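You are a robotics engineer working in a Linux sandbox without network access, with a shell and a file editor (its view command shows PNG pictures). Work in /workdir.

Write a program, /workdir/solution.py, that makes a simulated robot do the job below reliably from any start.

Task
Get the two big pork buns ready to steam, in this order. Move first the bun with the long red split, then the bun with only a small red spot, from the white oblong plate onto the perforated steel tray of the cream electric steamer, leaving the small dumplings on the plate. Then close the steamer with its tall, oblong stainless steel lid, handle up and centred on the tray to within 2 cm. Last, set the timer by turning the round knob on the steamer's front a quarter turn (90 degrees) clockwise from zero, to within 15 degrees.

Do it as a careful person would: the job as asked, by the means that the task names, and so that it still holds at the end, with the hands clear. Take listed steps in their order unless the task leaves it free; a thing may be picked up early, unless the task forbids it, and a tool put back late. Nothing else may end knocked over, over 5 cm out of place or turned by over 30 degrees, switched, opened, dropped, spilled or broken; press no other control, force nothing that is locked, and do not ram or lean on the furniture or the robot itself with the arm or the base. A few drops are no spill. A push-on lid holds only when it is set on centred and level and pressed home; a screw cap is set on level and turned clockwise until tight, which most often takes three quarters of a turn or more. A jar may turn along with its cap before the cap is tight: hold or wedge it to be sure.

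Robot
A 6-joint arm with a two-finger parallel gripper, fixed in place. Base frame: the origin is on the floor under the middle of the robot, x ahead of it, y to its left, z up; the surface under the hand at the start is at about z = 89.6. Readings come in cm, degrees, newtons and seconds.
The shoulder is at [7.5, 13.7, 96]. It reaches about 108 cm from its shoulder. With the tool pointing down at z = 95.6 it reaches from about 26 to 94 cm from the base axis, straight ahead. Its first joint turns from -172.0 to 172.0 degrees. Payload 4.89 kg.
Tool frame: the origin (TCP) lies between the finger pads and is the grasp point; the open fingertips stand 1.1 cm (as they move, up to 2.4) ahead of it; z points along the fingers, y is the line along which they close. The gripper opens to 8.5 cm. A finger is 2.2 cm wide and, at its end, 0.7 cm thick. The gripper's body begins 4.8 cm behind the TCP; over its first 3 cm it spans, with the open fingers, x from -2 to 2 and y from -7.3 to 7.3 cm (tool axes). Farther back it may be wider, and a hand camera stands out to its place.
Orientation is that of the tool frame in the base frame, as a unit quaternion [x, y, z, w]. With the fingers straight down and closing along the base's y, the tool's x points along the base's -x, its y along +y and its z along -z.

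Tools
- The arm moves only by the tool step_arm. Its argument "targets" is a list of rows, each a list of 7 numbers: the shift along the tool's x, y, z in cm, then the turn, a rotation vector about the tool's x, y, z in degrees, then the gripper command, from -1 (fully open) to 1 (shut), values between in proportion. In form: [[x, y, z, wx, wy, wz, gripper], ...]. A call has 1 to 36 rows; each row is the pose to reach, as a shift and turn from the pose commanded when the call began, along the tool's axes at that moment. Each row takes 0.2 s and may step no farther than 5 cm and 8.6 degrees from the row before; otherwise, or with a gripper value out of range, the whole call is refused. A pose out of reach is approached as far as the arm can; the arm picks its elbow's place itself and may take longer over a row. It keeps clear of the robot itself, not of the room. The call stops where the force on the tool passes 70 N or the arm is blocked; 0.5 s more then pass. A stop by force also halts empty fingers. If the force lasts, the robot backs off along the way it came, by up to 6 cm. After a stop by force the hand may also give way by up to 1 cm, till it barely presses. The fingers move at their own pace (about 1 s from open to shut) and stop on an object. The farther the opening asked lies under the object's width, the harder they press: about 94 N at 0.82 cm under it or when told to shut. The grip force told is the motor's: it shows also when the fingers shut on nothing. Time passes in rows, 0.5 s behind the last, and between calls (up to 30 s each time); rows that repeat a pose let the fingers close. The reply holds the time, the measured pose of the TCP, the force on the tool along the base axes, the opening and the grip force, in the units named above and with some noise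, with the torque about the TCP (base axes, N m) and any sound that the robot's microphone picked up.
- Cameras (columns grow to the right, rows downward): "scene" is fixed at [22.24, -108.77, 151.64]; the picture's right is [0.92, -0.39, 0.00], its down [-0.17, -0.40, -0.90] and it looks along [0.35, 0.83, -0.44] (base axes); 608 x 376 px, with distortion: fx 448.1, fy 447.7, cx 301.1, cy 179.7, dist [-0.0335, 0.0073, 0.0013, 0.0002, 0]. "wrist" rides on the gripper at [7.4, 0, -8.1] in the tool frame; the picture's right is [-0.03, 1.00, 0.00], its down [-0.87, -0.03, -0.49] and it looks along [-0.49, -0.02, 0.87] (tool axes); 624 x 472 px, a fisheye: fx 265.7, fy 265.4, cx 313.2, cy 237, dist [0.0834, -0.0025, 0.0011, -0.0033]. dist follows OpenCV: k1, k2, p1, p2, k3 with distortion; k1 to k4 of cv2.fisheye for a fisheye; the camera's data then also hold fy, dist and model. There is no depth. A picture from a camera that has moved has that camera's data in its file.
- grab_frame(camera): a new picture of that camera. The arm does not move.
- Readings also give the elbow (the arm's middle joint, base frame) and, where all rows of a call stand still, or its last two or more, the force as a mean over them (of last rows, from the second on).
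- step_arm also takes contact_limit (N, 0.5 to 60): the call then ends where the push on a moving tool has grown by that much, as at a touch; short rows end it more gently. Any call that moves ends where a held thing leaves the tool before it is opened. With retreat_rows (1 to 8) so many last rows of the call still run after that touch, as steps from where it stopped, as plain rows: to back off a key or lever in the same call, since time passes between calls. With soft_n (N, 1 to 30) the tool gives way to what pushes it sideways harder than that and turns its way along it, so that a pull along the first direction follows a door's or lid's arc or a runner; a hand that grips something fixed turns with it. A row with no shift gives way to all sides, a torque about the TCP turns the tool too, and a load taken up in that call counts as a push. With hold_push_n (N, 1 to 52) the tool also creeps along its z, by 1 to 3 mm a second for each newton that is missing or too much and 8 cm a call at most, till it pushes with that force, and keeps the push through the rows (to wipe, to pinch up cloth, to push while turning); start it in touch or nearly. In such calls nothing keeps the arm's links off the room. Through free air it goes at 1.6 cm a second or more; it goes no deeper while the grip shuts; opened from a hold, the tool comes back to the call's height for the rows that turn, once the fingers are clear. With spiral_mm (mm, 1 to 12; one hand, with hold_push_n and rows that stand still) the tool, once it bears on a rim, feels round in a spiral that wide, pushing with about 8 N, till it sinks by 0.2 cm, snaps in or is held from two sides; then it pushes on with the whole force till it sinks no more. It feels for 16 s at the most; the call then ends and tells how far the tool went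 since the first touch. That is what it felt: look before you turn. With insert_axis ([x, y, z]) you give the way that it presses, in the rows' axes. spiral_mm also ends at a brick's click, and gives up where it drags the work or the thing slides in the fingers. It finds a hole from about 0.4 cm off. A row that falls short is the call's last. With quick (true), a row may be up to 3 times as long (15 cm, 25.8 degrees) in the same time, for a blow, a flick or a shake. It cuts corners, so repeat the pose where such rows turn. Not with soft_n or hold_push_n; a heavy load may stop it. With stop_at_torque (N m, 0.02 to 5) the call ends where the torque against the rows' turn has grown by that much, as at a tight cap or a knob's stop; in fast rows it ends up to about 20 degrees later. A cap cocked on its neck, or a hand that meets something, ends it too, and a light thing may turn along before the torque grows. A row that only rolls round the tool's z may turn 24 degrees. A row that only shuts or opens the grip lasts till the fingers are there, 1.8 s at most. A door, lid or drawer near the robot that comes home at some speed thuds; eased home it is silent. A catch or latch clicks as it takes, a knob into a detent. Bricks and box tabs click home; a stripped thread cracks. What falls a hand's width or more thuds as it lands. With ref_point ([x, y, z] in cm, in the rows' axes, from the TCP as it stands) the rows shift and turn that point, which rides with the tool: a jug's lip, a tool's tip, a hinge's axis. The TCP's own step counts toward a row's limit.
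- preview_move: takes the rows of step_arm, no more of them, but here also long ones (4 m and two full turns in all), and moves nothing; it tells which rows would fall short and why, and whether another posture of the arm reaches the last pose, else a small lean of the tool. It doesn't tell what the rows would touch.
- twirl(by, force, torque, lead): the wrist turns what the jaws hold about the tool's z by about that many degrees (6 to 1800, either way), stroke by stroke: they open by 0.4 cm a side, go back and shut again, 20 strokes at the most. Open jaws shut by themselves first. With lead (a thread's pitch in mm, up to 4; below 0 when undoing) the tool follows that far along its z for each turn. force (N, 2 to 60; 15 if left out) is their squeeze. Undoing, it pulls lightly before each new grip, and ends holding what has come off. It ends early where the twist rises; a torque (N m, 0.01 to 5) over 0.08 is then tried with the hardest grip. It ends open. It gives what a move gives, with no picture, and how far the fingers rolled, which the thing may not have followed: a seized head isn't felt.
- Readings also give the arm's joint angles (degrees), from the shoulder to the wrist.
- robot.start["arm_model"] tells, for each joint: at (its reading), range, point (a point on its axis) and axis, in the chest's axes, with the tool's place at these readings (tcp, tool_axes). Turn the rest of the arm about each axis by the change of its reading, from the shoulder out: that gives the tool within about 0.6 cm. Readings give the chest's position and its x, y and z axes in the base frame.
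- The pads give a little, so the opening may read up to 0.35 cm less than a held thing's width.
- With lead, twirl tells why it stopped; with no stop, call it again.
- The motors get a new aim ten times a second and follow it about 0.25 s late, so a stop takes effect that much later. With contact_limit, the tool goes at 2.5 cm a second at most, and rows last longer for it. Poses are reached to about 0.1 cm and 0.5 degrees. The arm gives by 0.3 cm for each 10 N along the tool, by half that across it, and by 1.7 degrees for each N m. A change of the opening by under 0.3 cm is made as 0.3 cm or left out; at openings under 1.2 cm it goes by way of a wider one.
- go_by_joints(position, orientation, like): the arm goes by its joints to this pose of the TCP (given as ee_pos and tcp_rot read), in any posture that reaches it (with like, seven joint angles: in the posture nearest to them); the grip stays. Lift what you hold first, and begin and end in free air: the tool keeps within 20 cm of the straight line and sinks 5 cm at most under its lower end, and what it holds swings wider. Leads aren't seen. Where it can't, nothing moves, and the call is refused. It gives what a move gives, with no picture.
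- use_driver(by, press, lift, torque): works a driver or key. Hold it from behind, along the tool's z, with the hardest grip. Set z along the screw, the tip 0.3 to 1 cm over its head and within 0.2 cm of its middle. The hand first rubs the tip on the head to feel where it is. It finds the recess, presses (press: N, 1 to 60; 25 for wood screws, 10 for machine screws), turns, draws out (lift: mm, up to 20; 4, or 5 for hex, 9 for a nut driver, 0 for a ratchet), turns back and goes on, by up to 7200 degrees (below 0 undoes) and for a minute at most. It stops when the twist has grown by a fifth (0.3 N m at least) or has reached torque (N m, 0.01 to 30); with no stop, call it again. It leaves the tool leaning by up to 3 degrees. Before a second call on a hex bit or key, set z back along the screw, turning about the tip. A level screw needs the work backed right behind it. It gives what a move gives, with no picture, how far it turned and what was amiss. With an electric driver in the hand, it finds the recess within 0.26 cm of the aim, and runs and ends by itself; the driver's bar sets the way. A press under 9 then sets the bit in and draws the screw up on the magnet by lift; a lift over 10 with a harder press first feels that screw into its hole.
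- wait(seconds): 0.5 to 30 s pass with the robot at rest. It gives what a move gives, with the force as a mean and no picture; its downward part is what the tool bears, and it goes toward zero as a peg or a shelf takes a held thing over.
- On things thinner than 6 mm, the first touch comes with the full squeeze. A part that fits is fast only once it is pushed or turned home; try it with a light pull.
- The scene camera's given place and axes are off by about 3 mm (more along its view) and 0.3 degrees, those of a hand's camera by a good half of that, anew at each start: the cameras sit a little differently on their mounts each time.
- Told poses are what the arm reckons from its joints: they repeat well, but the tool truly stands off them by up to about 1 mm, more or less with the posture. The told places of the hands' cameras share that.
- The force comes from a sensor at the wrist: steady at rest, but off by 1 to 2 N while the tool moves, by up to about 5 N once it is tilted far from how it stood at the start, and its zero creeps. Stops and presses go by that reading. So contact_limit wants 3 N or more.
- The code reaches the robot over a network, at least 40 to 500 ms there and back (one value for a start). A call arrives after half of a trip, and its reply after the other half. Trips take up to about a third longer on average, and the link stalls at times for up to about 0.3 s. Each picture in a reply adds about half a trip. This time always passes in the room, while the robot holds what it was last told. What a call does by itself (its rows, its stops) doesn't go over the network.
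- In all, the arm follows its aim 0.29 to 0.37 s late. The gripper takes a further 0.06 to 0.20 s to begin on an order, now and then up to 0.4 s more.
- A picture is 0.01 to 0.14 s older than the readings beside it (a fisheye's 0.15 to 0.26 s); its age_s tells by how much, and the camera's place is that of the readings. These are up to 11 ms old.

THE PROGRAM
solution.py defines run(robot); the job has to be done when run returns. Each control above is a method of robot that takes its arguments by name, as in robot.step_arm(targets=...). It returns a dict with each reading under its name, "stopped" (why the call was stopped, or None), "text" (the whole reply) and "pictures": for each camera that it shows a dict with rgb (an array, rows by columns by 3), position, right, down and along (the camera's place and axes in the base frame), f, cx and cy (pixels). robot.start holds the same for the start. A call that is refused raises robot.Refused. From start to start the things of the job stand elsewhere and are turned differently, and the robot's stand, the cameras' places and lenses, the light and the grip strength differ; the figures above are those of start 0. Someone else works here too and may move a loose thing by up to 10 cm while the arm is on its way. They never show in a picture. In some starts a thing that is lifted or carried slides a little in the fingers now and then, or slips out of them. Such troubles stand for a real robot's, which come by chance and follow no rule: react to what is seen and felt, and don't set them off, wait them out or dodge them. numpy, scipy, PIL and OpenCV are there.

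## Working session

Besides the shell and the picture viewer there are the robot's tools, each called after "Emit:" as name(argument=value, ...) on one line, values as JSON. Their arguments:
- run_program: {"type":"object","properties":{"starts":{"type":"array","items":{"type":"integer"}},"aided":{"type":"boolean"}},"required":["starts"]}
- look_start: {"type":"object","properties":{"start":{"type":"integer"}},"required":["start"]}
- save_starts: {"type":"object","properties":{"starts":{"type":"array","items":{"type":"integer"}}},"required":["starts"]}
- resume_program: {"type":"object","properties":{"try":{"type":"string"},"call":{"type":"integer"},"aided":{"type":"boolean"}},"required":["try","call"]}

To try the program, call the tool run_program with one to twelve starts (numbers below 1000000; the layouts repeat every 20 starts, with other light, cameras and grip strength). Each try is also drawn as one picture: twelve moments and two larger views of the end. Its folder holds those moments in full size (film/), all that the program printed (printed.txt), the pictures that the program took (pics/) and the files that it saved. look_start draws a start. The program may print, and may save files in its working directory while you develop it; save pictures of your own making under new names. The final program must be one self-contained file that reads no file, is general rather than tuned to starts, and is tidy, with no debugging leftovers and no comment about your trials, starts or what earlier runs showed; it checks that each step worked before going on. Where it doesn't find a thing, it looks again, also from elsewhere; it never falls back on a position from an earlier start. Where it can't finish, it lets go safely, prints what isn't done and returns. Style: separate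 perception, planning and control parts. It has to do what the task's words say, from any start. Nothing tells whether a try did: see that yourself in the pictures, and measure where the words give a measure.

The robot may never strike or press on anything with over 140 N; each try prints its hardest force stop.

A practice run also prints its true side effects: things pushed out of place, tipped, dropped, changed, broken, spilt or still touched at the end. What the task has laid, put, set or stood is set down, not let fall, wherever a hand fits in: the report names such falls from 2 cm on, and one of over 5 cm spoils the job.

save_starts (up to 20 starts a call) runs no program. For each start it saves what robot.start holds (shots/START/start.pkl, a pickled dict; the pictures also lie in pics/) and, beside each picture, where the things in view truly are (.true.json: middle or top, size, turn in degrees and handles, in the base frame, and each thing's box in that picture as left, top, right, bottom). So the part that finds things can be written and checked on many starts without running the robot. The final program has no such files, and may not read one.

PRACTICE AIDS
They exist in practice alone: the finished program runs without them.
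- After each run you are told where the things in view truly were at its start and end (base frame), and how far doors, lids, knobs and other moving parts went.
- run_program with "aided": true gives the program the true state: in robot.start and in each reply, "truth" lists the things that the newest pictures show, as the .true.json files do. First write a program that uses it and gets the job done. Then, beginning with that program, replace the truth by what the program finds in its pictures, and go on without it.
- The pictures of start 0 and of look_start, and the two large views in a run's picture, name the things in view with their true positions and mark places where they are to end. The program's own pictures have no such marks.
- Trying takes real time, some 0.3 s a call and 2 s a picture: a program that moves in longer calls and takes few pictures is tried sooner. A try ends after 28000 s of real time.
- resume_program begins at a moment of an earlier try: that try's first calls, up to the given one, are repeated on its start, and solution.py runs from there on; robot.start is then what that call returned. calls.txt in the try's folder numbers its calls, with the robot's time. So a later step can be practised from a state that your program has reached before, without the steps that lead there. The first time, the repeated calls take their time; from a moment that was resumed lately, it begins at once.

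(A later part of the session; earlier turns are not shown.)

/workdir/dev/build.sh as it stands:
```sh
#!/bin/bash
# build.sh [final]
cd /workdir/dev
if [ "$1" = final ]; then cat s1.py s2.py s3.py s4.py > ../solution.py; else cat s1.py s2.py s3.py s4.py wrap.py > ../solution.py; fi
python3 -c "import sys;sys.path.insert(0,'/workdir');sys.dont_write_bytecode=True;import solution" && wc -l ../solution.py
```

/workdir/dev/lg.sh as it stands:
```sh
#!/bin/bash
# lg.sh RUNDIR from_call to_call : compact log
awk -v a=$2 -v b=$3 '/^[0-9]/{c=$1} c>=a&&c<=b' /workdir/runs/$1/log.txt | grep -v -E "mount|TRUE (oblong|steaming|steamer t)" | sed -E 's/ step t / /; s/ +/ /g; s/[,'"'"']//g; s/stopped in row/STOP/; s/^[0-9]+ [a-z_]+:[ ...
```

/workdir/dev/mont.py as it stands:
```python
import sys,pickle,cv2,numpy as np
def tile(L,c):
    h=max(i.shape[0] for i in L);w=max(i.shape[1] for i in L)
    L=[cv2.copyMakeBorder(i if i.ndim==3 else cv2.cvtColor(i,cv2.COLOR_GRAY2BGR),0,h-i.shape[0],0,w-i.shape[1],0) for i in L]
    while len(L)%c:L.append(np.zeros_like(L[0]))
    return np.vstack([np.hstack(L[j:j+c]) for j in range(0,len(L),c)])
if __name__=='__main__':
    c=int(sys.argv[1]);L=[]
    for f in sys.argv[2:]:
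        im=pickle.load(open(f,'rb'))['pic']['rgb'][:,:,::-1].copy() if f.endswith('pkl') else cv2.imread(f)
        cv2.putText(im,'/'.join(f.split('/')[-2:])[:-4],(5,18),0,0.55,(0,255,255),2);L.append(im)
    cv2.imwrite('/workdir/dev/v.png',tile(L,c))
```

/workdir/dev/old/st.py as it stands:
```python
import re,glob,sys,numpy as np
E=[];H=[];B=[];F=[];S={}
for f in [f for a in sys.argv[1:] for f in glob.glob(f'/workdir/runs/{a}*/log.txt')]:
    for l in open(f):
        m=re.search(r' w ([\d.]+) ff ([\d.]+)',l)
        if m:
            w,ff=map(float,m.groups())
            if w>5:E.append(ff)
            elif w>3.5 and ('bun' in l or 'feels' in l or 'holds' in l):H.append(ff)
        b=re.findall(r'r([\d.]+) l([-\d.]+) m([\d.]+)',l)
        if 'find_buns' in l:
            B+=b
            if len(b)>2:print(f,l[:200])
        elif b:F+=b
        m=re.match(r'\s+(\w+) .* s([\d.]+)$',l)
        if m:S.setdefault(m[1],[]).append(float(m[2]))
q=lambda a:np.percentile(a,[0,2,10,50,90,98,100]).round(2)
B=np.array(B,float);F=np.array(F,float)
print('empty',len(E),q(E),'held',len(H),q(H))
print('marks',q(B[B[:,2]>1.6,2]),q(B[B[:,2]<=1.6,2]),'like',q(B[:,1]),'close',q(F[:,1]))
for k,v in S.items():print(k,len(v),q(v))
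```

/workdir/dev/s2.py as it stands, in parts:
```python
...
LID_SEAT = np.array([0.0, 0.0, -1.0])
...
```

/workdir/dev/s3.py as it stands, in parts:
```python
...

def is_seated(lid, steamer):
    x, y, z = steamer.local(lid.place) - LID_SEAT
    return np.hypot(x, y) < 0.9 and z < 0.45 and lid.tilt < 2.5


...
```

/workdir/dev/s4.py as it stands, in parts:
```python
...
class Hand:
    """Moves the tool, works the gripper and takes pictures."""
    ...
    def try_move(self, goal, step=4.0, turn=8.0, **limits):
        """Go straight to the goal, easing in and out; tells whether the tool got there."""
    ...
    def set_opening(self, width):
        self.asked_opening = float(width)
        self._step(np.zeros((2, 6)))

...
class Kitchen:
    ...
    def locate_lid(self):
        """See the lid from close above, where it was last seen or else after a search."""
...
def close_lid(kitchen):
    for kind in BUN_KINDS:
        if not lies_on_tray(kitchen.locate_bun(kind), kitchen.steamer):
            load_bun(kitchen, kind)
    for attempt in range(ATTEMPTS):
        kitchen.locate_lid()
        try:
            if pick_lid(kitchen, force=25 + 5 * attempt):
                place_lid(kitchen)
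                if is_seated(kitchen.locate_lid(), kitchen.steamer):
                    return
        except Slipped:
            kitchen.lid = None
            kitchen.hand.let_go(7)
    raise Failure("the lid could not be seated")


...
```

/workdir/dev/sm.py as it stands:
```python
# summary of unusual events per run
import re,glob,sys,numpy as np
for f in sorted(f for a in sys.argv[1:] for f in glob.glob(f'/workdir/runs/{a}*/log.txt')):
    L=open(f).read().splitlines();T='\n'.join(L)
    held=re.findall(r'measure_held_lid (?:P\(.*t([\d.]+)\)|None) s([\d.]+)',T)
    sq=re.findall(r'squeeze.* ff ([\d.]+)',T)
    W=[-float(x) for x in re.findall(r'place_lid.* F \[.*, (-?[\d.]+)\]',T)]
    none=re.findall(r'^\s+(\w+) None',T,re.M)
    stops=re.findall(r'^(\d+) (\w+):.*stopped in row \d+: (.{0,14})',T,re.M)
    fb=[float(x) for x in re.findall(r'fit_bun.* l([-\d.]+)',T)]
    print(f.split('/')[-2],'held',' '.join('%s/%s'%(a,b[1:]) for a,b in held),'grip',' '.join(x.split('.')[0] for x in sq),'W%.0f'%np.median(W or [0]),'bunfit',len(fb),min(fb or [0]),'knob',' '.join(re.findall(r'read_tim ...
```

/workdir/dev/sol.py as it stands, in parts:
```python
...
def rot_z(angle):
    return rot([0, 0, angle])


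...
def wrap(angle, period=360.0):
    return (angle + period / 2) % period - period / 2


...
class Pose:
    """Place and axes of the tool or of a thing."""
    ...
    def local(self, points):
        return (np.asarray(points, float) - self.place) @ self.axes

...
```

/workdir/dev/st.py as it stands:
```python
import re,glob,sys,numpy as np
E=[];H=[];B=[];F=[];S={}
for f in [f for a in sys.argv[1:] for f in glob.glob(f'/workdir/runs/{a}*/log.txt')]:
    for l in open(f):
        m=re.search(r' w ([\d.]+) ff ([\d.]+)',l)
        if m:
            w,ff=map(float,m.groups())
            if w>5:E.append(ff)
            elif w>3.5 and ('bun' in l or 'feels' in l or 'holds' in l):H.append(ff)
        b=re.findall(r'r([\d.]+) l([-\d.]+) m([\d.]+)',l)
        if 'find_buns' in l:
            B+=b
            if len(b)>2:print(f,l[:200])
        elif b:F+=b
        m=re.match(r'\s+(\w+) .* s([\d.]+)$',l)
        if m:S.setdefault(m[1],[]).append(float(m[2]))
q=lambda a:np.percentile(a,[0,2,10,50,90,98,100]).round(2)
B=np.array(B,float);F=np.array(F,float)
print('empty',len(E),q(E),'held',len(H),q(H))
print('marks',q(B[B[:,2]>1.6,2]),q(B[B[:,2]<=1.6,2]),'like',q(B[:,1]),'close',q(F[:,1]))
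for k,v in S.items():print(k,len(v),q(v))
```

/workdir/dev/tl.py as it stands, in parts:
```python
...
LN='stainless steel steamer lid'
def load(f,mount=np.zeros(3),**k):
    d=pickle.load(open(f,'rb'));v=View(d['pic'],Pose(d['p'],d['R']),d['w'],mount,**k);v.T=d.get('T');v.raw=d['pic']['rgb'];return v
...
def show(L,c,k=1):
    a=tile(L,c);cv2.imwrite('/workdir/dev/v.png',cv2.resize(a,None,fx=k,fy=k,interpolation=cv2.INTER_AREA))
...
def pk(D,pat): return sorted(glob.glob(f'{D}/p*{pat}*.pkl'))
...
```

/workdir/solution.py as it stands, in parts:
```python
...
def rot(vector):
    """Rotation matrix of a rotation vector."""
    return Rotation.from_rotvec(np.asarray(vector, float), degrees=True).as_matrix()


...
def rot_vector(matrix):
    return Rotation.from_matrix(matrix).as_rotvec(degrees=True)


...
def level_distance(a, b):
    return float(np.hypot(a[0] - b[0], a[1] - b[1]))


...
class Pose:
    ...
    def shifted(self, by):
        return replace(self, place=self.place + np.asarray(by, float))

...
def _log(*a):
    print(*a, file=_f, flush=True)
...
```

```bash
cd /workdir/dev; python3 sm.py 011; python3 st.py 011; ./lg.sh 011_start63 96 110 | grep -v -E "dumpl|toaster" | cut -c1-110
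```

```text
011_start40 held 2.3/.90 0.4/.91 0.5/.78 0.8/.80 grip 19 25 19 W6 bunfit 4 1.29 knob -1 90 none ['measure_mount'] stops []
011_start44 held 1.0/.89 0.7/.90 0.6/.78 grip 17 34 17 W8 bunfit 4 1.24 knob -1 93 none ['measure_mount'] stops []
011_start45 held 2.5/.90 0.4/.91 0.3/.79 grip 26 51 21 W10 bunfit 4 1.29 knob 0 90 none [] stops []
011_start46 held 1.3/.93 0.1/.93 1.0/.80 grip 17 16 25 18 W9 bunfit 4 1.37 knob -0 91 none ['measure_mount', 'measure_mount', 'measure_mount'] stops []
011_start47 held 8.0/.94 2.7/.94 0.2/.80 grip 23 60 24 W8 bunfit 4 1.33 knob -0 91 none ['measure_mount'] stops []
011_start49 held 7.4/.94 0.4/.94 1.1/.81 grip 21 21 20 5 21 W3 bunfit 4 1.38 knob -0 90 none [] stops []
011_start50 held 1.0/.92 0.4/.88 1.0/.79 grip 26 66 25 W12 bunfit 4 1.11 knob -0 89 none ['measure_mount', 'measure_lid', 'measure_lid'] stops []
011_start51 held 0.6/.92 0.6/.92 0.8/.79 grip 18 30 18 W8 bunfit 4 1.23 knob -0 91 none ['measure_mount', 'measure_mount', 'measure_mount'] stops []
011_start57 held 4.8/.88 2.4/.93 0.5/.77 grip 44 36 W8 bunfit 4 1.1 knob -0 90 none [] stops []
011_start58 held 1.9/.92 0.3/.93 0.9/.79 grip 19 19 19 19 W15 bunfit 4 1.2 knob -1 90 none [] stops []
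011_start59 held 2.7/.89 0.5/.91 1.0/.76 grip 20 33 41 15 W14 bunfit 4 1.11 knob -1 92 none ['measure_mount', 'measure_lid', 'measure_lid'] stops []
011_start63 held 0.5/.93 0.7/.91 0.4/.76 grip 17 31 17 W4 bunfit 4 1.24 knob -0 92 none [] stops []
empty 609 [0.  0.  0.  0.1 0.1 0.2 0.7] held 145 [0.4  0.6  0.84 1.2  1.8  2.11 2.3 ]
marks [2.1  2.27 2.5  2.9  3.3  3.3  3.3 ] [0.7 0.7 0.9 1.  1.1 1.1 1.2] like [1.01 1.21 1.3  1.53 1.73 1.79 1.8 ] close [1.1  1.11 1.22 1.34 1.49 1.52 1.52]
measure_mount 95 [0.72 0.75 0.79 0.96 1.   1.   1.  ]
find_steamer 12 [0.92 0.94 0.99 1.   1.   1.   1.  ]
measure_steamer 12 [1. 1. 1. 1. 1. 1. 1.]
find_lid 14 [0.81 0.82 0.84 0.96 0.99 1.   1.  ]
track_steamer 84 [0.78 0.78 0.93 1.   1.   1.   1.  ]
measure_lid 52 [0.23 0.24 0.85 0.9  0.93 0.94 0.95]
measure_held_lid 37 [0.76 0.76 0.78 0.9  0.93 0.94 0.94]
measure_panel 24 [0.9  0.91 0.97 1.   1.   1.   1.  ]
p20
 track_steamer P([ 82.16 -13.66 101.84] y-5.6 t0.0) s0.80
 measure_held_lid P([ 50.59 -10.57 112.57] y-5.8 t0.5) s0.93
97 place_lid 172.5 [ 75.28 -12.84 129.25] F [-0.2 0.0 -3.5] w 2.27 ff 31.0 
 TRUE stainless steel {centre: [75.3 -12.8 121.4] yaw: 85.0 tilt: 0}
p21
 measure_held_lid P([ 75.21 -12.88 112.86] y-5.4 t0.7) s0.91
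100 seat_lid 177.8 [ 81.99 -13.65 120.69] F [0.2 -0.4 -3.1] w 2.27 ff 31.6 
 TRUE stainless steel {centre: [82.0 -13.6 112.9] yaw: 84.0 tilt: 0}
p22
 measure_held_lid P([ 81.97 -13.75 104.32] y-5.9 t0.4) s0.76
103 seat_lid 181.6 [ 82.29 -13.69 119.69] F [0.0 0.2 -3.1] w 2.27 ff 31.2 
104 seat_lid 184.6 [ 82.23 -13.7 117.54] F [0.0 -0.8 -1.8] w 2.27 ff 31.5 STOP 11: the force on the tool chang
105 let_go 186.9 [ 82.25 -13.66 117.51] F [0.4 0.2 0.1] w 7.0 ff 0.1 
106 let_go 188.8 [ 80.77 -13.55 123.3 ] F [0.0 -0.3 -0.4] w 7.0 ff 0.1 
107 locate_lid 190.2 [ 80.35 -13.53 125.39] F [0.2 0.0 -0.4] w 7.0 ff 0.0 
108 locate_lid 191.9 [ 80.34 -13.53 125.39] F [0.0 -0.3 -0.4] w 8.48 ff 0.1 
 TRUE stainless steel {centre: [82.2 -13.4 109.7] yaw: 85.0 tilt: 2}
p23
 measure_lid P([ 82.15 -13.26 101.15] y-5.5 t1.8) s0.93
```

```bash
cd /workdir/dev && cat > t45.py <<'E'
from tl import *
import re
def P(l):
    m=re.search(r'P\(\[(.*?)\] y(\S+) t(\S+)\)',l);return np.array(m[1].split(),float),float(m[2]),float(m[3])
for f in sorted(f for a in sys.argv[1:] for f in glob.glob(f'/workdir/runs/{a}*/log.txt')):
    L=open(f).read().splitlines();D=os.path.dirname(f)
    p,y,_=P([l for l in L if 'measure_steamer P' in l][0]);st=Pose(p,rot_z(y))
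    q,ly,t=P([l for l in L if 'measure_lid P' in l][-1])
    last=(pk(D,'locate_lid')+pk(D,'lid_from_above'));last.sort();T=pickle.load(open(last[-1],'rb'))['T']
    tt=T['steaming tray'];tt=np.array(tt.get('top',tt.get('centre')))
    e=[l for l in L if ('seat_lid' in l or 'place_lid' in l) and ' step ' in l][-1]
    print(D[-11:],'meas',st.local(q)-LID_SEAT,'yaw%.1f t%.1f'%(wrap(ly-y,180),t),'true',(np.array(T[LN]['centre'])-tt-[0,0,7.6]).round(1),T[LN]['tilt'],'st err',(p-tt).round(1),re.search(r'F \[.*?\]',e)[0],'STOP' if 'stopped' in e else '')
E
python3 t45.py 008 010 011
```

```text
008_start20 meas [0.05 0.1  0.05] yaw-0.5 t0.7 true [-0.2  0.1 -0.1] 0 st err [-0.1  0.2 -0.1] F [-0.5, -1.1, -4.3] STOP
008_start21 meas [ 0.11 -0.06  0.  ] yaw0.1 t0.7 true [ 0.  0. -0.] 0 st err [-0.1  0.  -0. ] F [-0.4, 0.3, 0.2] STOP
008_start24 meas [-0.01 -0.04  0.  ] yaw0.1 t0.6 true [ 0.  -0.1 -0.1] 0 st err [-0.1  0.  -0. ] F [-1.2, -0.1, -7.0] STOP
008_start26 meas [ 0.24  0.17 -0.06] yaw-0.2 t1.2 true [ 0.2  0.1 -0.1] 0 st err [0.2 0.2 0.2] F [-0.8, -1.5, -6.2] STOP
008_start27 meas [ 0.19  0.08 -0.07] yaw-0.1 t0.7 true [ 0.2 -0.1 -0. ] 0 st err [ 0.  -0.1 -0. ] F [1.2, -0.3, -2.8] STOP
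008_start28 meas [-36.59 -41.61 -11.69] yaw89.3 t0.6 true [-3.5 -0.1  0.8] 1 st err [ 0. -0.  0.] F [-0.4, 0.1, -5.3] 
008_start29 meas [-0.17 -0.12 -0.08] yaw-0.2 t0.8 true [-0.1 -0.2 -0. ] 0 st err [ 0.1 -0.   0.1] F [-0.3, -0.6, -12.3] STOP
008_start32 meas [-0.06 -0.03 -0.04] yaw-0.1 t0.8 true [-0.4 -0.1 -0.1] 0 st err [-0.2 -0.1  0. ] F [-0.4, -0.1, -5.4] STOP
008_start34 meas [ 0.15  0.11 -0.05] yaw0.0 t0.9 true [0.  0.1 0. ] 0 st err [-0.1  0.   0. ] F [1.6, 0.5, -6.0] STOP
008_start35 meas [ 0.17 -0.01 -0.08] yaw0.1 t0.9 true [ 0.1  0.  -0. ] 0 st err [-0. -0.  0.] F [0.7, 0.0, -5.4] STOP
008_start36 meas [ 0.21  0.01 -0.01] yaw0.1 t0.7 true [ 0.3 -0.1 -0. ] 0 st err [0.1 0.  0.1] F [-0.9, 0.3, -1.0] STOP
008_start38 meas [0.15 0.1  0.  ] yaw-0.1 t0.9 true [ 0.1 -0.1  0. ] 0 st err [ 0.  -0.1  0. ] F [-1.0, 0.8, -15.9] STOP
010_start21 meas [-0.15 -0.12  0.  ] yaw-0.1 t0.5 true [-0.4  0.  -0. ] 0 st err [-0.2  0.1  0. ] F [2.5, 1.2, 0.2] STOP
010_start28 meas [ 0.12 -0.05  0.05] yaw0.0 t0.6 true [0. 0. 0.] 0 st err [-0.1 -0.   0. ] F [0.1, -0.7, -1.7] STOP
011_start40 meas [ 0.18 -0.07  0.06] yaw0.1 t0.7 true [-0.1  0.  -0.1] 0 st err [-0.1 -0.  -0. ] F [0.2, -0.1, -2.6] STOP
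011_start44 meas [0.05 0.07 0.02] yaw0.1 t0.8 true [-0.1  0.   0. ] 0 st err [-0.1  0.   0. ] F [0.3, -0.6, -5.2] STOP
011_start45 meas [ 0.11 -0.13  0.01] yaw0.1 t0.7 true [ 0.   0.  -0.1] 0 st err [-0.1 -0.1  0.1] F [1.0, 0.1, -7.1] STOP
011_start46 meas [ 0.03 -0.1   0.02] yaw0.1 t0.6 true [-0.1  0.  -0. ] 0 st err [-0.1 -0.1 -0. ] F [-1.1, -0.1, -6.5] STOP
011_start47 meas [0.03 0.07 0.03] yaw0.0 t0.5 true [ 0.   0.1 -0. ] 0 st err [-0.1  0.2  0.1] F [1.2, -0.6, -4.0] STOP
011_start49 meas [ 0.11 -0.02  0.02] yaw-0.2 t0.9 true [-0.1  0.  -0. ] 0 st err [-0.  -0.1  0.1] F [0.1, 1.2, -2.6] STOP
011_start50 meas [ 0.08 -0.15  0.02] yaw0.0 t0.7 true [ 0.  -0.1 -0. ] 0 st err [-0.1 -0.1  0. ] F [-1.2, -0.5, -9.4] STOP
011_start51 meas [ 0.09 -0.02 -0.02] yaw0.2 t0.7 true [ 0.  -0.1  0. ] 0 st err [-0.  -0.   0.1] F [0.5, -0.5, -5.7] STOP
011_start57 meas [ 0.06 -0.09  0.  ] yaw0.2 t0.8 true [ 0.  -0.1  0. ] 0 st err [ 0.  -0.1  0.1] F [-0.1, 1.3, -5.0] STOP
011_start58 meas [ 0.06 -0.05 -0.02] yaw0.0 t0.6 true [0. 0. 0.] 0 st err [-0.1 -0.1  0.1] F [-1.1, -0.5, -13.5] STOP
011_start59 meas [0.08 0.04 0.05] yaw0.1 t0.5 true [-0.1 -0.1 -0.1] 0 st err [-0.1 -0.1 -0. ] F [-0.3, 0.2, -10.2] STOP
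011_start63 meas [-0.05  0.4   0.31] yaw0.1 t1.8 true [-0.1  0.3  0.3] 2 st err [-0.1  0.   0. ] F [0.0, -0.8, -1.8] STOP
```

```bash
cd /workdir/dev && ls ../runs/011_start63/film/ | tr '\n' ' '; python3 - <<'E'
import cv2,glob,numpy as np
a=cv2.imread('/workdir/runs/011_start63/film.png')[600:,:330]
F=sorted(glob.glob('/workdir/runs/011_start63/film/*'))
b=cv2.imread(F[0]);c=cv2.imread(F[11]);print(b.shape)
cv2.imwrite('v.png',np.hstack([cv2.resize(x[int(x.shape[0]*.45):,:int(x.shape[1]*.5)],None,fx=1.8,fy=1.8,interpolation=cv2.INTER_CUBIC) for x in (b,c)]))
E
```

```text
00_0s.png 01_17s.png 02_35s.png 03_47s.png 04_67s.png 05_86s.png 06_104s.png 07_124s.png 08_149s.png 09_168s.png 10_199s.png 11_235s.png (400, 640, 3)
```

View /workdir/dev/v.png

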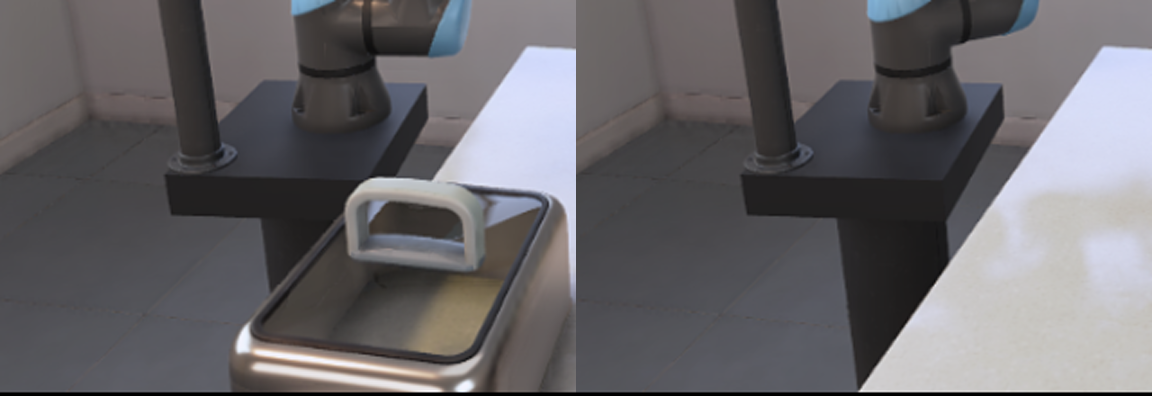

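```bash
cd /workdir/dev && python3 - <<'E'
def sub(s,a,b):
    assert s.count(a)==1,(s.count(a),a)
    return s.replace(a,b)
s=open('s3.py').read()
s=sub(s,'''def is_seated(lid, steamer):
    x, y, z = steamer.local(lid.place) - LID_SEAT
    return np.hypot(x, y) < 0.9 and z < 0.45 and lid.tilt < 2.5
''','''def is_seated(lid, steamer, gap):
    """Whether the lid is centred and level, and at most this gap above its seat."""
    x, y, z = steamer.local(lid.place) - LID_SEAT
    return np.hypot(x, y) < 1.0 and z < gap and lid.tilt < 3.0
''')
open('s3.py','w').write(s)
s=open('s4.py').read()
s=sub(s,"is_seated(kitchen.locate_lid(), kitchen.steamer):","is_seated(kitchen.locate_lid(), kitchen.steamer, 0.2 if attempt < 3 else 0.5):")
open('s4.py','w').write(s)
E
cat > inject.py <<'E'

SCEN = {(69.5,-22.8): ((0,1.),(1,.3)), (71.6,-27.8): ((1,.5),(1,1.)), (76.5,-25.2): ((1,1.),'y'), (68.8,-21.4): ((2,.3),(4,1.)),
        (66.0,-32.1): ((2,.6),'none'), (67.6,-23.8): ((6,.6),'x'), (77.5,-20.0): ((7,1.),(3,1.)), (73.2,-20.1): ((7,.4),(2,.4))}
_run2 = run; _carry = Hand.carry; _N = [0, 0]; _S = [None, None]; _mh = measure_held_lid; _M = [0]; _pl = place_lid; _P = [0]
def _c(self, goal, **o):
    k = int(self.opening < 3); n = _N[k]; _N[k] += 1
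    if isinstance(_S[k], tuple) and _S[k][0] == n:
        f = _S[k][1]; t = self.tool; a = self.asked_opening
        self.try_move(Pose(t.place + f * (goal.place - t.place), t.axes @ rot(f * rot_vector(t.axes.T @ goal.axes))), **o)
        _log('    INJECT drop'); self.set_opening(8.5); self.set_opening(a)
        goal = self.tool
    return _carry(self, goal, **o)
Hand.carry = _c
def place_lid(k):
    _P[0] += 1; _pl(k)
def measure_held_lid(v, g):
    r = _mh(v, g if not _M[0] else g.shifted(-_M[0] * (np.array([0, 2.5, 0]) if _S[1] == 'y' else np.array([-3., 0, 0])))); _M[0] = 0
    if _P[0] == 1:
        if _S[1] == 'none': return None
        if _S[1] in ('x', 'y') and r:
            _M[0] = 1; return r.shifted([0, 2.5, 0] if _S[1] == 'y' else [-3, 0, 0])
    return r
_pk2 = pick_lid
def pick_lid(*a, **k):
    _M[0] = 0; return _pk2(*a, **k)
def run(robot):
    t = robot.start['truth']; t = t.get('things', []) if isinstance(t, dict) else t
    c = [x for x in t if x['name'].startswith('split')][0]['centre']
    _S[:] = SCEN[min(SCEN, key=lambda p: level_distance(p, c))]
    print('scenario', _S); _run2(robot)
E
./build.sh; cat inject.py >> ../solution.py
```

```text
1286 ../solution.py
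```

Emit:
run_program(starts=[40,44,45,46,47,49,50,51], aided=true)

```text
start 40: the program ran to its end; ended at 302 s after 195 calls; force stops 0; side effects: none; picture: runs/012_start40/film.png
truly, at the start (base frame, cm): split pork bun middle [69.5, -22.8, 91.8]; steaming tray top [84.1, 1.1, 102.3], turned 93.0 degrees; round pork bun middle [75.4, -22.6, 91.7]; stainless steel steamer lid middle [46.7, -57.7, 98.2], turned 13.0 degrees; steamer timer knob middle [68.0, 3.8, 96.9], turned to 0.0 degrees (shut 0.0, open 270.0)
truly, at the end (base frame, cm): stainless steel steamer lid middle [83.9, 1.1, 109.9], turned 93.0 degrees; steamer timer knob middle [67.9, 3.9, 96.9], turned to 90.1 degrees (shut 0.0, open 270.0); keep-warm button middle [69.0, -1.3, 95.0], slid to -0.0 (shut 0.0, open 0.2); start button middle [69.2, -4.8, 95.0], slid to -0.0 (shut 0.0, open 0.2); food steamer middle [83.9, 1.1, 95.8], turned -87.0 degrees; blue-striped tea towel middle [86.8, 1.8, 89.7], its own corners [[61.9, 14.5, 89.6], [62.2, 13.8, 89.8], [109.9, 17.3, 89.7], [109.8, 17.6, 89.6]], 51% lying open; left browning dial middle [82.0, -22.0, 100.3], turned to 48.0 degrees (shut 0.0, open 240.0); left reheat button middle [82.5, -20.9, 94.7], slid to -0.0 (shut 0.0, open 0.2); shumai dumpling middle [72.5, -27.9, 91.3]; oblong dumpling plate middle [73.2, -27.3, 90.7], turned -84.0 degrees; shumai dumpling middle [70.2, -30.1, 91.3]; baking paper middle [73.1, -29.6, 90.2], its own corners [[67.1, -22.4, 90.3], [68.7, -37.8, 90.8], [79.1, -36.8, 90.6], [77.7, -21.4, 90.2]], 100% lying open; left frozen button middle [82.8, -24.1, 94.7], slid to -0.0 (shut 0.0, open 0.2); shumai dumpling middle [76.4, -28.1, 91.1]; shumai dumpling middle [73.4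, -31.2, 91.4]; shumai dumpling middle [70.5, -34.2, 91.3]
truly, parts that move: steamer timer knob turns from 0 (shut) to 270 (open) degrees: 0 at the start, 0 to 91.3 on the way, 90.1 at the end; start button slides from 0 (shut) to 2 (open) mm: -0 at the start, -0 to -0 on the way, -0 at the end; keep-warm button slides from 0 (shut) to 2 (open) mm: -0 at the start, -0 to -0 on the way, -0 at the end; left browning dial turns from 0 (shut) to 240 (open) degrees: 48 at the start, 48 to 48 on the way, 48 at the end; left reheat button slides from 0 (shut) to 2 (open) mm: -0 at the start, -0 to -0 on the way, -0 at the end; left toaster lever slides from 0 (shut) to 64 (open) mm: -0 at the start, -0 to -0 on the way, -0 at the end; left frozen button slides from 0 (shut) to 2 (open) mm: -0 at the start, -0 to -0 on the way, -0 at the end; left stop button slides from 0 (shut) to 2 (open) mm: -0 at the start, -0 to -0 on the way, -0 at the end
scenario [(0, 1.0), (1, 0.3)]
Done: move the bun with the long split onto the tray
Done: move the bun with the small spot onto the tray
Done: close the steamer
Done: set the timer

start 44: the program ran to its end; ended at 335 s after 182 calls; force stops 0; side effects: none; picture: runs/012_start44/film.png
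truly, at the start (base frame, cm): split pork bun middle [71.6, -27.8, 92.2]; steaming tray top [86.1, -3.9, 102.7], turned 93.0 degrees; round pork bun middle [77.4, -27.6, 92.1]; stainless steel steamer lid middle [46.9, -46.5, 98.5], turned -3.0 degrees; steamer timer knob middle [70.0, -1.2, 97.3], turned to 0.0 degrees (shut 0.0, open 270.0)
truly, at the end (base frame, cm): stainless steel steamer lid middle [86.1, -3.9, 110.2], turned 93.0 degrees; steamer timer knob middle [70.0, -1.2, 97.2], turned to 92.9 degrees (shut 0.0, open 270.0); keep-warm button middle [71.1, -6.4, 95.4], slid to -0.0 (shut 0.0, open 0.2); start button middle [71.3, -9.9, 95.4], slid to -0.0 (shut 0.0, open 0.2); food steamer middle [86.0, -3.9, 96.2], turned -87.0 degrees; top left unit drawer middle [61.8, -17.3, 76.9], slid to 0.0 (shut 0.0, open 47.5); blue-striped tea towel middle [88.8, -3.2, 90.1], its own corners [[63.9, 9.6, 90.0], [64.3, 8.8, 90.2], [112.0, 12.3, 90.1], [111.9, 12.6, 90.0]], 51% lying open; left browning dial middle [84.1, -27.0, 100.7], turned to 48.0 degrees (shut 0.0, open 240.0); left reheat button middle [84.5, -25.9, 95.1], slid to -0.0 (shut 0.0, open 0.2); shumai dumpling middle [74.6, -32.8, 91.7]; oblong dumpling plate middle [75.2, -32.3, 91.0], turned -84.0 degrees; shumai dumpling middle [72.3, -35.1, 91.7]; baking paper middle [75.2, -34.6, 90.6], its own corners [[69.4, -27.2, 90.7], [70.7, -42.7, 91.2], [81.1, -41.9, 90.9], [79.9, -26.4, 90.6]], 100% lying open; shumai dumpling middle [78.3, -33.0, 91.5]; left frozen button middle [84.9, -29.1, 95.1], slid to -0.0 (shut 0.0, open 0.2); shumai dumpling middle [75.4, -36.2, 91.8]
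truly, parts that move: steamer timer knob turns from 0 (shut) to 270 (open) degrees: 0 at the start, 0 to 92.9 on the way, 92.9 at the end; keep-warm button slides from 0 (shut) to 2 (open) mm: -0 at the start, -0 to -0 on the way, -0 at the end; start button slides from 0 (shut) to 2 (open) mm: -0 at the start, -0 to -0 on the way, -0 at the end; left browning dial turns from 0 (shut) to 240 (open) degrees: 48 at the start, 48 to 48 on the way, 48 at the end; left reheat button slides from 0 (shut) to 2 (open) mm: -0 at the start, -0 to -0 on the way, -0 at the end; left toaster lever slides from 0 (shut) to 64 (open) mm: -0 at the start, -0 to -0 on the way, -0 at the end; left frozen button slides from 0 (shut) to 2 (open) mm: -0 at the start, -0 to -0 on the way, -0 at the end; left stop button slides from 0 (shut) to 2 (open) mm: -0 at the start, -0 to -0 on the way, -0 at the end
scenario [(1, 0.5), (1, 1.0)]
Done: move the bun with the long split onto the tray
Done: move the bun with the small spot onto the tray
Done: close the steamer
Done: set the timer

start 45: the program ran to its end; ended at 329 s after 200 calls; force stops 0; side effects: none; picture: runs/012_start45/film.png
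truly, at the start (base frame, cm): split pork bun middle [76.5, -25.2, 91.5]; steaming tray top [89.8, -0.6, 102.0], turned 96.0 degrees; round pork bun middle [82.3, -24.7, 91.4]; stainless steel steamer lid middle [56.5, -29.8, 97.8], turned 6.0 degrees; steamer timer knob middle [73.6, 1.3, 96.6], turned to 0.0 degrees (shut 0.0, open 270.0)
truly, at the end (base frame, cm): stainless steel steamer lid middle [89.7, -0.6, 109.5], turned 96.0 degrees; steamer timer knob middle [73.5, 1.4, 96.5], turned to 89.7 degrees (shut 0.0, open 270.0); keep-warm button middle [74.8, -3.8, 94.7], slid to -0.0 (shut 0.0, open 0.2); start button middle [75.1, -7.3, 94.7], slid to -0.0 (shut 0.0, open 0.2); food steamer middle [89.6, -0.6, 95.5], turned -84.0 degrees; blue-striped tea towel middle [92.4, 0.3, 89.4], its own corners [[66.9, 11.7, 89.3], [67.2, 11.1, 89.5], [114.7, 16.9, 89.4], [114.6, 17.2, 89.3]], 51% lying open; left browning dial middle [88.9, -23.8, 100.0], turned to 48.0 degrees (shut 0.0, open 240.0); left reheat button middle [89.3, -22.7, 94.4], slid to -0.0 (shut 0.0, open 0.2); shumai dumpling middle [79.7, -30.2, 91.0]; oblong dumpling plate middle [80.4, -29.6, 90.4], turned -81.0 degrees; shumai dumpling middle [77.6, -32.5, 91.0]; baking paper middle [80.5, -31.9, 89.9], its own corners [[74.2, -24.9, 90.0], [76.3, -40.3, 90.4], [86.7, -38.9, 90.2], [84.7, -23.4, 89.9]], 100% lying open; left frozen button middle [89.9, -25.9, 94.4], slid to -0.0 (shut 0.0, open 0.2); shumai dumpling middle [83.6, -30.2, 90.8]; shumai dumpling middle [80.8, -33.5, 91.1]; shumai dumpling middle [78.0, -36.6, 91.0]
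truly, parts that move: steamer timer knob turns from 0 (shut) to 270 (open) degrees: 0 at the start, 0 to 89.7 on the way, 89.7 at the end; keep-warm button slides from 0 (shut) to 2 (open) mm: -0 at the start, -0 to -0 on the way, -0 at the end; start button slides from 0 (shut) to 2 (open) mm: -0 at the start, -0 to -0 on the way, -0 at the end; left browning dial turns from 0 (shut) to 240 (open) degrees: 48 at the start, 48 to 48 on the way, 48 at the end; left reheat button slides from 0 (shut) to 2 (open) mm: -0 at the start, -0 to -0 on the way, -0 at the end; left toaster lever slides from 0 (shut) to 64 (open) mm: -0 at the start, -0 to -0 on the way, -0 at the end; left frozen button slides from 0 (shut) to 2 (open) mm: -0 at the start, -0 to -0 on the way, -0 at the end; left stop button slides from 0 (shut) to 2 (open) mm: -0 at the start, -0 to -0 on the way, -0 at the end
scenario [(1, 1.0), 'y']
Done: move the bun with the long split onto the tray
Done: move the bun with the small spot onto the tray
Done: close the steamer
Done: set the timer

start 46: the program ran to its end; ended at 164 s after 102 calls; force stops 0; side effects: none; picture: runs/012_start46/film.png
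truly, at the start (base frame, cm): split pork bun middle [68.8, -21.4, 93.1]; steaming tray top [82.4, 3.1, 103.5], turned 95.0 degrees; round pork bun middle [74.6, -20.9, 92.9]; stainless steel steamer lid middle [46.7, -58.4, 99.4], turned -5.0 degrees; steamer timer knob middle [66.2, 5.2, 98.1], turned to 0.0 degrees (shut 0.0, open 270.0)
truly, at the end (base frame, cm): split pork bun middle [80.1, -12.7, 93.0]; steaming tray top [82.3, 2.9, 103.5], turned 95.0 degrees; round pork bun middle [74.6, -20.9, 92.9]; stainless steel steamer lid middle [46.7, -58.4, 99.4], turned -5.0 degrees; steamer timer knob middle [66.2, 5.3, 98.1], turned to 0.0 degrees (shut 0.0, open 270.0); left browning dial middle [81.2, -20.1, 101.6], turned to 48.0 degrees (shut 0.0, open 240.0); left reheat button middle [81.6, -19.0, 96.0], slid to -0.0 (shut 0.0, open 0.2); left frozen button middle [82.1, -22.2, 96.0], slid to -0.0 (shut 0.0, open 0.2); start button middle [67.8, -3.3, 96.3], slid to -0.0 (shut 0.0, open 0.2); left stop button middle [82.6, -25.3, 96.0], slid to -0.0 (shut 0.0, open 0.2); steaming tray middle [82.3, 2.9, 103.5], turned 95.0 degrees; left toaster lever middle [92.4, -21.6, 102.6], slid to -0.0 (shut 0.0, open 6.4); keep-warm button middle [67.5, 0.1, 96.3], slid to -0.0 (shut 0.0, open 0.2); shumai dumpling middle [71.8, -26.3, 92.5]; shumai dumpling middle [75.7, -26.3, 92.4]; oblong dumpling plate middle [72.6, -25.8, 91.9], turned -82.0 degrees
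truly, parts that move: steamer timer knob turns from 0 (shut) to 270 (open) degrees: 0 at the start, 0 to 0 on the way, 0 at the end; start button slides from 0 (shut) to 2 (open) mm: -0 at the start, -0 to -0 on the way, -0 at the end; keep-warm button slides from 0 (shut) to 2 (open) mm: -0 at the start, -0 to -0 on the way, -0 at the end; left browning dial turns from 0 (shut) to 240 (open) degrees: 48 at the start, 48 to 48 on the way, 48 at the end; left reheat button slides from 0 (shut) to 2 (open) mm: -0 at the start, -0 to -0 on the way, -0 at the end; left frozen button slides from 0 (shut) to 2 (open) mm: -0 at the start, -0 to -0 on the way, -0 at the end; left toaster lever slides from 0 (shut) to 64 (open) mm: -0 at the start, -0 to -0 on the way, -0 at the end; left stop button slides from 0 (shut) to 2 (open) mm: -0 at the start, -0 to -0 on the way, -0 at the end
scenario [(2, 0.3), (4, 1.0)]
Stopped: the bun with the long split could not be carried over. Not done: move the bun with the long split onto the tray; move the bun with the small spot onto the tray; close the steamer; set the timer.

start 47: the program ran to its end; ended at 305 s after 189 calls; force stops 0; side effects: none; picture: runs/012_start47/film.png
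truly, at the start (base frame, cm): split pork bun middle [66.0, -32.1, 91.8]; steaming tray top [83.6, -10.4, 102.2], turned 85.0 degrees; round pork bun middle [71.8, -32.6, 91.7]; stainless steel steamer lid middle [42.6, -51.9, 98.1], turned 0.0 degrees; steamer timer knob middle [68.1, -5.5, 96.8], turned to 0.0 degrees (shut 0.0, open 270.0); start button middle [68.2, -14.2, 95.0], slid to -0.0 (shut 0.0, open 0.2)
truly, at the end (base frame, cm): stainless steel steamer lid middle [83.6, -10.3, 109.8], turned 85.0 degrees; steamer timer knob middle [68.1, -5.4, 96.8], turned to 90.3 degrees (shut 0.0, open 270.0); keep-warm button middle [68.5, -10.7, 95.0], slid to -0.0 (shut 0.0, open 0.2); food steamer middle [83.6, -10.4, 95.8], turned -95.0 degrees; blue-striped tea towel middle [86.4, -10.0, 89.6], its own corners [[63.5, 6.0, 89.6], [63.6, 5.4, 89.8], [111.5, 2.2, 89.7], [111.4, 2.4, 89.6]], 51% lying open; left browning dial middle [78.4, -33.0, 100.3], turned to 48.0 degrees (shut 0.0, open 240.0); left reheat button middle [79.0, -32.0, 94.7], slid to -0.0 (shut 0.0, open 0.2); shumai dumpling middle [68.1, -37.5, 91.3]; oblong dumpling plate middle [68.9, -37.0, 90.6], turned -92.0 degrees; shumai dumpling middle [65.6, -39.4, 91.2]; baking paper middle [68.5, -39.3, 90.2], its own corners [[63.5, -31.3, 90.3], [63.1, -46.8, 90.9], [73.5, -47.2, 90.4], [74.1, -31.7, 90.2]], 100% lying open; left frozen button middle [79.0, -35.2, 94.7], slid to -0.0 (shut 0.0, open 0.2); shumai dumpling middle [72.0, -38.2, 91.1]; shumai dumpling middle [68.6, -40.9, 91.3]; shumai dumpling middle [65.3, -43.5, 91.2]
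truly, parts that move: steamer timer knob turns from 0 (shut) to 270 (open) degrees: 0 at the start, 0 to 90.3 on the way, 90.3 at the end; start button slides from 0 (shut) to 2 (open) mm: -0 at the start, -0 to -0 on the way, -0 at the end; left browning dial turns from 0 (shut) to 240 (open) degrees: 48 at the start, 48 to 48 on the way, 48 at the end; keep-warm button slides from 0 (shut) to 2 (open) mm: -0 at the start, -0 to -0 on the way, -0 at the end; left toaster lever slides from 0 (shut) to 64 (open) mm: -0 at the start, -0 to -0 on the way, -0 at the end; left reheat button slides from 0 (shut) to 2 (open) mm: -0 at the start, -0 to -0 on the way, -0 at the end; left frozen button slides from 0 (shut) to 2 (open) mm: -0 at the start, -0 to -0 on the way, -0 at the end; left stop button slides from 0 (shut) to 2 (open) mm: -0 at the start, -0 to -0 on the way, -0 at the end
scenario [(2, 0.6), 'none']
Done: move the bun with the long split onto the tray
Done: move the bun with the small spot onto the tray
Done: close the steamer
Done: set the timer

start 49: the program ran to its end; ended at 339 s after 202 calls; force stops 0; side effects: none; picture: runs/012_start49/film.png
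truly, at the start (base frame, cm): split pork bun middle [67.6, -23.8, 92.0]; steaming tray top [82.5, -0.1, 102.4], turned 92.0 degrees; round pork bun middle [73.4, -23.6, 91.9]; stainless steel steamer lid middle [44.8, -61.2, 98.3], turned 2.0 degrees; steamer timer knob middle [66.5, 2.9, 97.0], turned to 0.0 degrees (shut 0.0, open 270.0)
truly, at the end (base frame, cm): stainless steel steamer lid middle [82.3, -0.2, 110.0], turned 92.0 degrees; steamer timer knob middle [66.4, 2.9, 97.0], turned to 89.8 degrees (shut 0.0, open 270.0); keep-warm button middle [67.4, -2.3, 95.2], slid to -0.0 (shut 0.0, open 0.2); start button middle [67.6, -5.8, 95.2], slid to -0.0 (shut 0.0, open 0.2); food steamer middle [82.4, -0.1, 96.0], turned -88.0 degrees; blue-striped tea towel middle [85.3, 0.6, 89.8], its own corners [[60.6, 13.7, 89.8], [60.9, 13.1, 90.0], [108.7, 15.7, 89.9], [108.5, 15.9, 89.8]], 51% lying open; left browning dial middle [80.1, -23.1, 100.5], turned to 48.0 degrees (shut 0.0, open 240.0); left reheat button middle [80.6, -22.1, 94.9], slid to -0.0 (shut 0.0, open 0.2); shumai dumpling middle [70.4, -28.9, 91.5]; oblong dumpling plate middle [71.1, -28.3, 90.8], turned -85.0 degrees; shumai dumpling middle [68.1, -31.1, 91.5]; shumai dumpling middle [74.1, -29.1, 91.3]; baking paper middle [71.0, -30.6, 90.4], its own corners [[65.0, -23.4, 90.6], [66.5, -38.7, 90.8], [77.0, -37.9, 90.6], [75.6, -22.4, 90.4]], 100% lying open; left frozen button middle [80.9, -25.3, 94.9], slid to -0.0 (shut 0.0, open 0.2); shumai dumpling middle [71.2, -32.2, 91.5]; shumai dumpling middle [68.3, -35.2, 91.4]
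truly, parts that move: steamer timer knob turns from 0 (shut) to 270 (open) degrees: 0 at the start, 0 to 90.5 on the way, 89.8 at the end; start button slides from 0 (shut) to 2 (open) mm: -0 at the start, -0 to -0 on the way, -0 at the end; left browning dial turns from 0 (shut) to 240 (open) degrees: 48 at the start, 48 to 48 on the way, 48 at the end; left reheat button slides from 0 (shut) to 2 (open) mm: -0 at the start, -0 to -0 on the way, -0 at the end; left frozen button slides from 0 (shut) to 2 (open) mm: -0 at the start, -0 to -0 on the way, -0 at the end; left toaster lever slides from 0 (shut) to 64 (open) mm: -0 at the start, -0 to -0 on the way, -0 at the end; left stop button slides from 0 (shut) to 2 (open) mm: -0 at the start, -0 to -0 on the way, -0 at the end; keep-warm button slides from 0 (shut) to 2 (open) mm: -0 at the start, -0 to -0 on the way, -0 at the end
scenario [(6, 0.6), 'x']
Done: move the bun with the long split onto the tray
Done: move the bun with the small spot onto the tray
Done: close the steamer
Done: set the timer

start 50: the program ran to its end; ended at 415 s after 254 calls; force stops 0; side effects: none; picture: runs/012_start50/film.png
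truly, at the start (base frame, cm): split pork bun middle [77.5, -20.0, 91.5]; steaming tray top [91.0, 4.6, 101.9], turned 96.0 degrees; round pork bun middle [83.4, -19.5, 91.3]; stainless steel steamer lid middle [53.1, -41.4, 97.8], turned 6.0 degrees; steamer timer knob middle [74.8, 6.6, 96.5], turned to 0.0 degrees (shut 0.0, open 270.0)
truly, at the end (base frame, cm): stainless steel steamer lid middle [90.8, 4.3, 109.8], turned 96.0 degrees; steamer timer knob middle [74.5, 5.6, 96.5], turned to 90.5 degrees (shut 0.0, open 270.0); keep-warm button middle [75.9, 0.5, 94.7], slid to -0.0 (shut 0.0, open 0.2); start button middle [76.3, -3.0, 94.7], slid to -0.0 (shut 0.0, open 0.2); steaming tray middle [90.8, 4.1, 101.9], turned 96.0 degrees; food steamer middle [90.7, 3.8, 95.4], turned -84.0 degrees; top left unit drawer middle [67.3, -9.9, 76.2], slid to 0.0 (shut 0.0, open 47.5); left browning dial middle [89.9, -18.6, 100.0], turned to 48.0 degrees (shut 0.0, open 240.0); blue-striped tea towel middle [93.6, 5.4, 89.3], its own corners [[68.3, 16.9, 89.2], [68.6, 16.3, 89.4], [116.0, 21.9, 89.3], [115.8, 22.2, 89.2]], 51% lying open; shumai dumpling middle [80.6, -24.9, 90.9]; left reheat button middle [90.4, -17.5, 94.4], slid to -0.0 (shut 0.0, open 0.2); oblong dumpling plate middle [81.4, -24.3, 90.3], turned -82.0 degrees; shumai dumpling middle [78.5, -27.3, 90.9]; baking paper middle [81.4, -26.6, 89.8], its own corners [[75.0, -19.7, 90.0], [77.3, -35.1, 90.3], [87.8, -33.5, 90.1], [85.4, -18.1, 89.8]], 100% lying open; shumai dumpling middle [84.5, -24.9, 90.7]; left frozen button middle [90.9, -20.7, 94.4], slid to -0.0 (shut 0.0, open 0.2)
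truly, parts that move: steamer timer knob turns from 0 (shut) to 270 (open) degrees: 0 at the start, 0 to 90.6 on the way, 90.5 at the end; start button slides from 0 (shut) to 2 (open) mm: -0 at the start, -0 to -0 on the way, -0 at the end; keep-warm button slides from 0 (shut) to 2 (open) mm: -0 at the start, -0 to -0 on the way, -0 at the end; left browning dial turns from 0 (shut) to 240 (open) degrees: 48 at the start, 48 to 48 on the way, 48 at the end; left reheat button slides from 0 (shut) to 2 (open) mm: -0 at the start, -0 to -0 on the way, -0 at the end; left frozen button slides from 0 (shut) to 2 (open) mm: -0 at the start, -0 to -0 on the way, -0 at the end; left toaster lever slides from 0 (shut) to 64 (open) mm: -0 at the start, -0 to -0 on the way, -0 at the end; left stop button slides from 0 (shut) to 2 (open) mm: -0 at the start, -0 to -0 on the way, -0 at the end
scenario [(7, 1.0), (3, 1.0)]
Done: move the bun with the long split onto the tray
Done: move the bun with the small spot onto the tray
Done: close the steamer
Done: set the timer

start 51: the program ran to its end; ended at 190 s after 105 calls; force stops 0; side effects: none; picture: runs/012_start51/film.png
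truly, at the start (base frame, cm): split pork bun middle [73.2, -20.1, 92.9]; steaming tray top [87.4, 4.0, 103.4], turned 94.0 degrees; round pork bun middle [79.0, -19.8, 92.8]; stainless steel steamer lid middle [52.9, -46.8, 99.2], turned -1.0 degrees; steamer timer knob middle [71.3, 6.5, 98.0], turned to 0.0 degrees (shut 0.0, open 270.0); start button middle [72.7, -2.2, 96.2], slid to -0.0 (shut 0.0, open 0.2); keep-warm button middle [72.4, 1.3, 96.2], slid to -0.0 (shut 0.0, open 0.2)
truly, at the end (base frame, cm): split pork bun middle [90.1, 4.1, 105.0]; steaming tray top [87.3, 4.0, 103.3], turned 94.0 degrees; round pork bun middle [75.3, -9.1, 93.4]; stainless steel steamer lid middle [52.9, -46.8, 99.2], turned -1.0 degrees; steamer timer knob middle [71.2, 6.6, 97.9], turned to 0.0 degrees (shut 0.0, open 270.0); steaming tray middle [87.3, 4.0, 103.4], turned 94.0 degrees; left browning dial middle [85.6, -19.1, 101.4], turned to 48.0 degrees (shut 0.0, open 240.0); start button middle [72.5, -2.1, 96.1], slid to -0.0 (shut 0.0, open 0.2); left toaster lever middle [96.7, -20.9, 102.5], slid to -0.0 (shut 0.0, open 6.4); keep-warm button middle [72.3, 1.4, 96.1], slid to -0.0 (shut 0.0, open 0.2); left reheat button middle [86.0, -18.1, 95.8], slid to -0.0 (shut 0.0, open 0.2); food steamer middle [87.2, 4.0, 96.9], turned -86.0 degrees; left frozen button middle [86.4, -21.3, 95.8], slid to -0.0 (shut 0.0, open 0.2); left stop button middle [86.8, -24.4, 95.8], slid to -0.0 (shut 0.0, open 0.2); toaster middle [100.1, -25.6, 100.3], turned -83.0 degrees; right toaster lever middle [98.0, -30.9, 102.5], slid to -0.0 (shut 0.0, open 6.4)
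truly, parts that move: steamer timer knob turns from 0 (shut) to 270 (open) degrees: 0 at the start, 0 to 0 on the way, 0 at the end; start button slides from 0 (shut) to 2 (open) mm: -0 at the start, -0 to -0 on the way, -0 at the end; keep-warm button slides from 0 (shut) to 2 (open) mm: -0 at the start, -0 to -0 on the way, -0 at the end; left browning dial turns from 0 (shut) to 240 (open) degrees: 48 at the start, 48 to 48 on the way, 48 at the end; left reheat button slides from 0 (shut) to 2 (open) mm: -0 at the start, -0 to -0 on the way, -0 at the end; left frozen button slides from 0 (shut) to 2 (open) mm: -0 at the start, -0 to -0 on the way, -0 at the end; left toaster lever slides from 0 (shut) to 64 (open) mm: -0 at the start, -0 to -0 on the way, -0 at the end; left stop button slides from 0 (shut) to 2 (open) mm: -0 at the start, -0 to -0 on the way, -0 at the end
scenario [(7, 0.4), (2, 0.4)]
Done: move the bun with the long split onto the tray
Stopped: the bun with the small spot was not found. Not done: move the bun with the small spot onto the tray; close the steamer; set the timer.
```

```bash
cd /workdir/dev; ./build.sh; ./lg.sh 012_start46 32 102 | grep -E "find_b|fit_bun|TRUE split|STOP|INJ" | cut -c1-120 | head -30; echo; ./lg.sh 012_start51 60 105 | grep -E "find_b|TRUE round|STOP|INJ" | cut -c1-100; python3 - <<'E'
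from tl import *
L=[]
D='/workdir/runs/012_start46';F=pk(D,'');print([os.path.basename(f)[:9] for f in F[8:14]])
L+=[load(f).raw[20:400,80:560,::-1] for f in F[8:11]]
D='/workdir/runs/012_start51';F=pk(D,'');print([os.path.basename(f)[:9] for f in F[13:]])
L+=[load(F[i]).raw[20:400,80:560,::-1] for i in (13,14,17)]
show(L,3,0.85)
E
```

```text
1286 ../solution.py
 INJECT drop
 TRUE split pork bun {centre: [80.1 -12.7 93.0]}
 find_buns [B([ 79.84 -12.8 92.98] r2.99 l1.55 m1.7) B([ 74.25 -20.97 92.98] r3.01 l1.49 m1.0)] 
51 pick_bun 78.0 [ 75.55 -10.86 104.84] F [-0.6 -1.1 3.1] w 8.51 ff 0.0 STOP 1: the force on the tool changed by as much
 find_buns [B([ 79.83 -12.79 92.98] r3.00 l1.62 m2.3) B([ 74.29 -20.92 92.98] r3.01 l1.54 m1.0)] 
61 pick_bun 95.4 [ 77.17 -13.81 100.61] F [0.3 -1.5 1.3] w 8.47 ff 0.1 STOP 3: the force on the tool changed by as much 
 find_buns [B([ 79.87 -12.77 92.98] r3.00 l1.61 m2.3) B([ 74.37 -20.86 92.98] r3.00 l1.57 m1.1)] 
71 pick_bun 114.2 [ 79.96 -12.82 100.98] F [-0.9 0.3 1.6] w 8.47 ff 0.1 STOP 3: the force on the tool changed by as much
 find_buns [B([ 79.87 -12.81 92.98] r3.00 l1.62 m2.1) B([ 74.36 -20.91 92.98] r3.00 l1.57 m1.0)] 
81 pick_bun 131.1 [ 75.71 -10.88 104.83] F [0.0 -1.4 2.9] w 8.51 ff 0.6 STOP 2: the force on the tool changed by as much
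 find_buns [B([ 79.88 -12.83 92.98] r2.99 l1.60 m2.2) B([ 74.38 -20.91 92.98] r3.00 l1.56 m1.0)] 
91 pick_bun 148.6 [ 77.3 -13.82 100.65] F [-0.8 -0.4 1.1] w 8.51 ff 0.0 STOP 3: the force on the tool changed by as much

 INJECT drop
 TRUE round pork bun {centre: [75.3 -9.1 93.4]}
 find_buns [B([ 89.95 3.88 105.01] r3.08 l1.15 m3.1)] 
 find_buns [] 
 find_buns [B([ 90.04 3.82 105.01] r3.14 l1.45 m3.2)] 
 find_buns [B([ 90.09 3.77 105.01] r3.13 l1.61 m4.1)] 
 find_buns [B([ 90.01 3.77 105.01] r3.10 l1.06 m2.9)] 
 find_buns [] 
 find_buns [] 
 find_buns [B([ 89.92 3.89 105.01] r3.15 l1.62 m2.9)] 
['p08_sees_', 'p09_sees_', 'p10_sees_', 'p11_sees_', 'p12_sees_']
['p13_sees_', 'p14_sees_', 'p15_locat', 'p16_locat', 'p17_locat', 'p18_locat', 'p19_locat', 'p20_locat']
```

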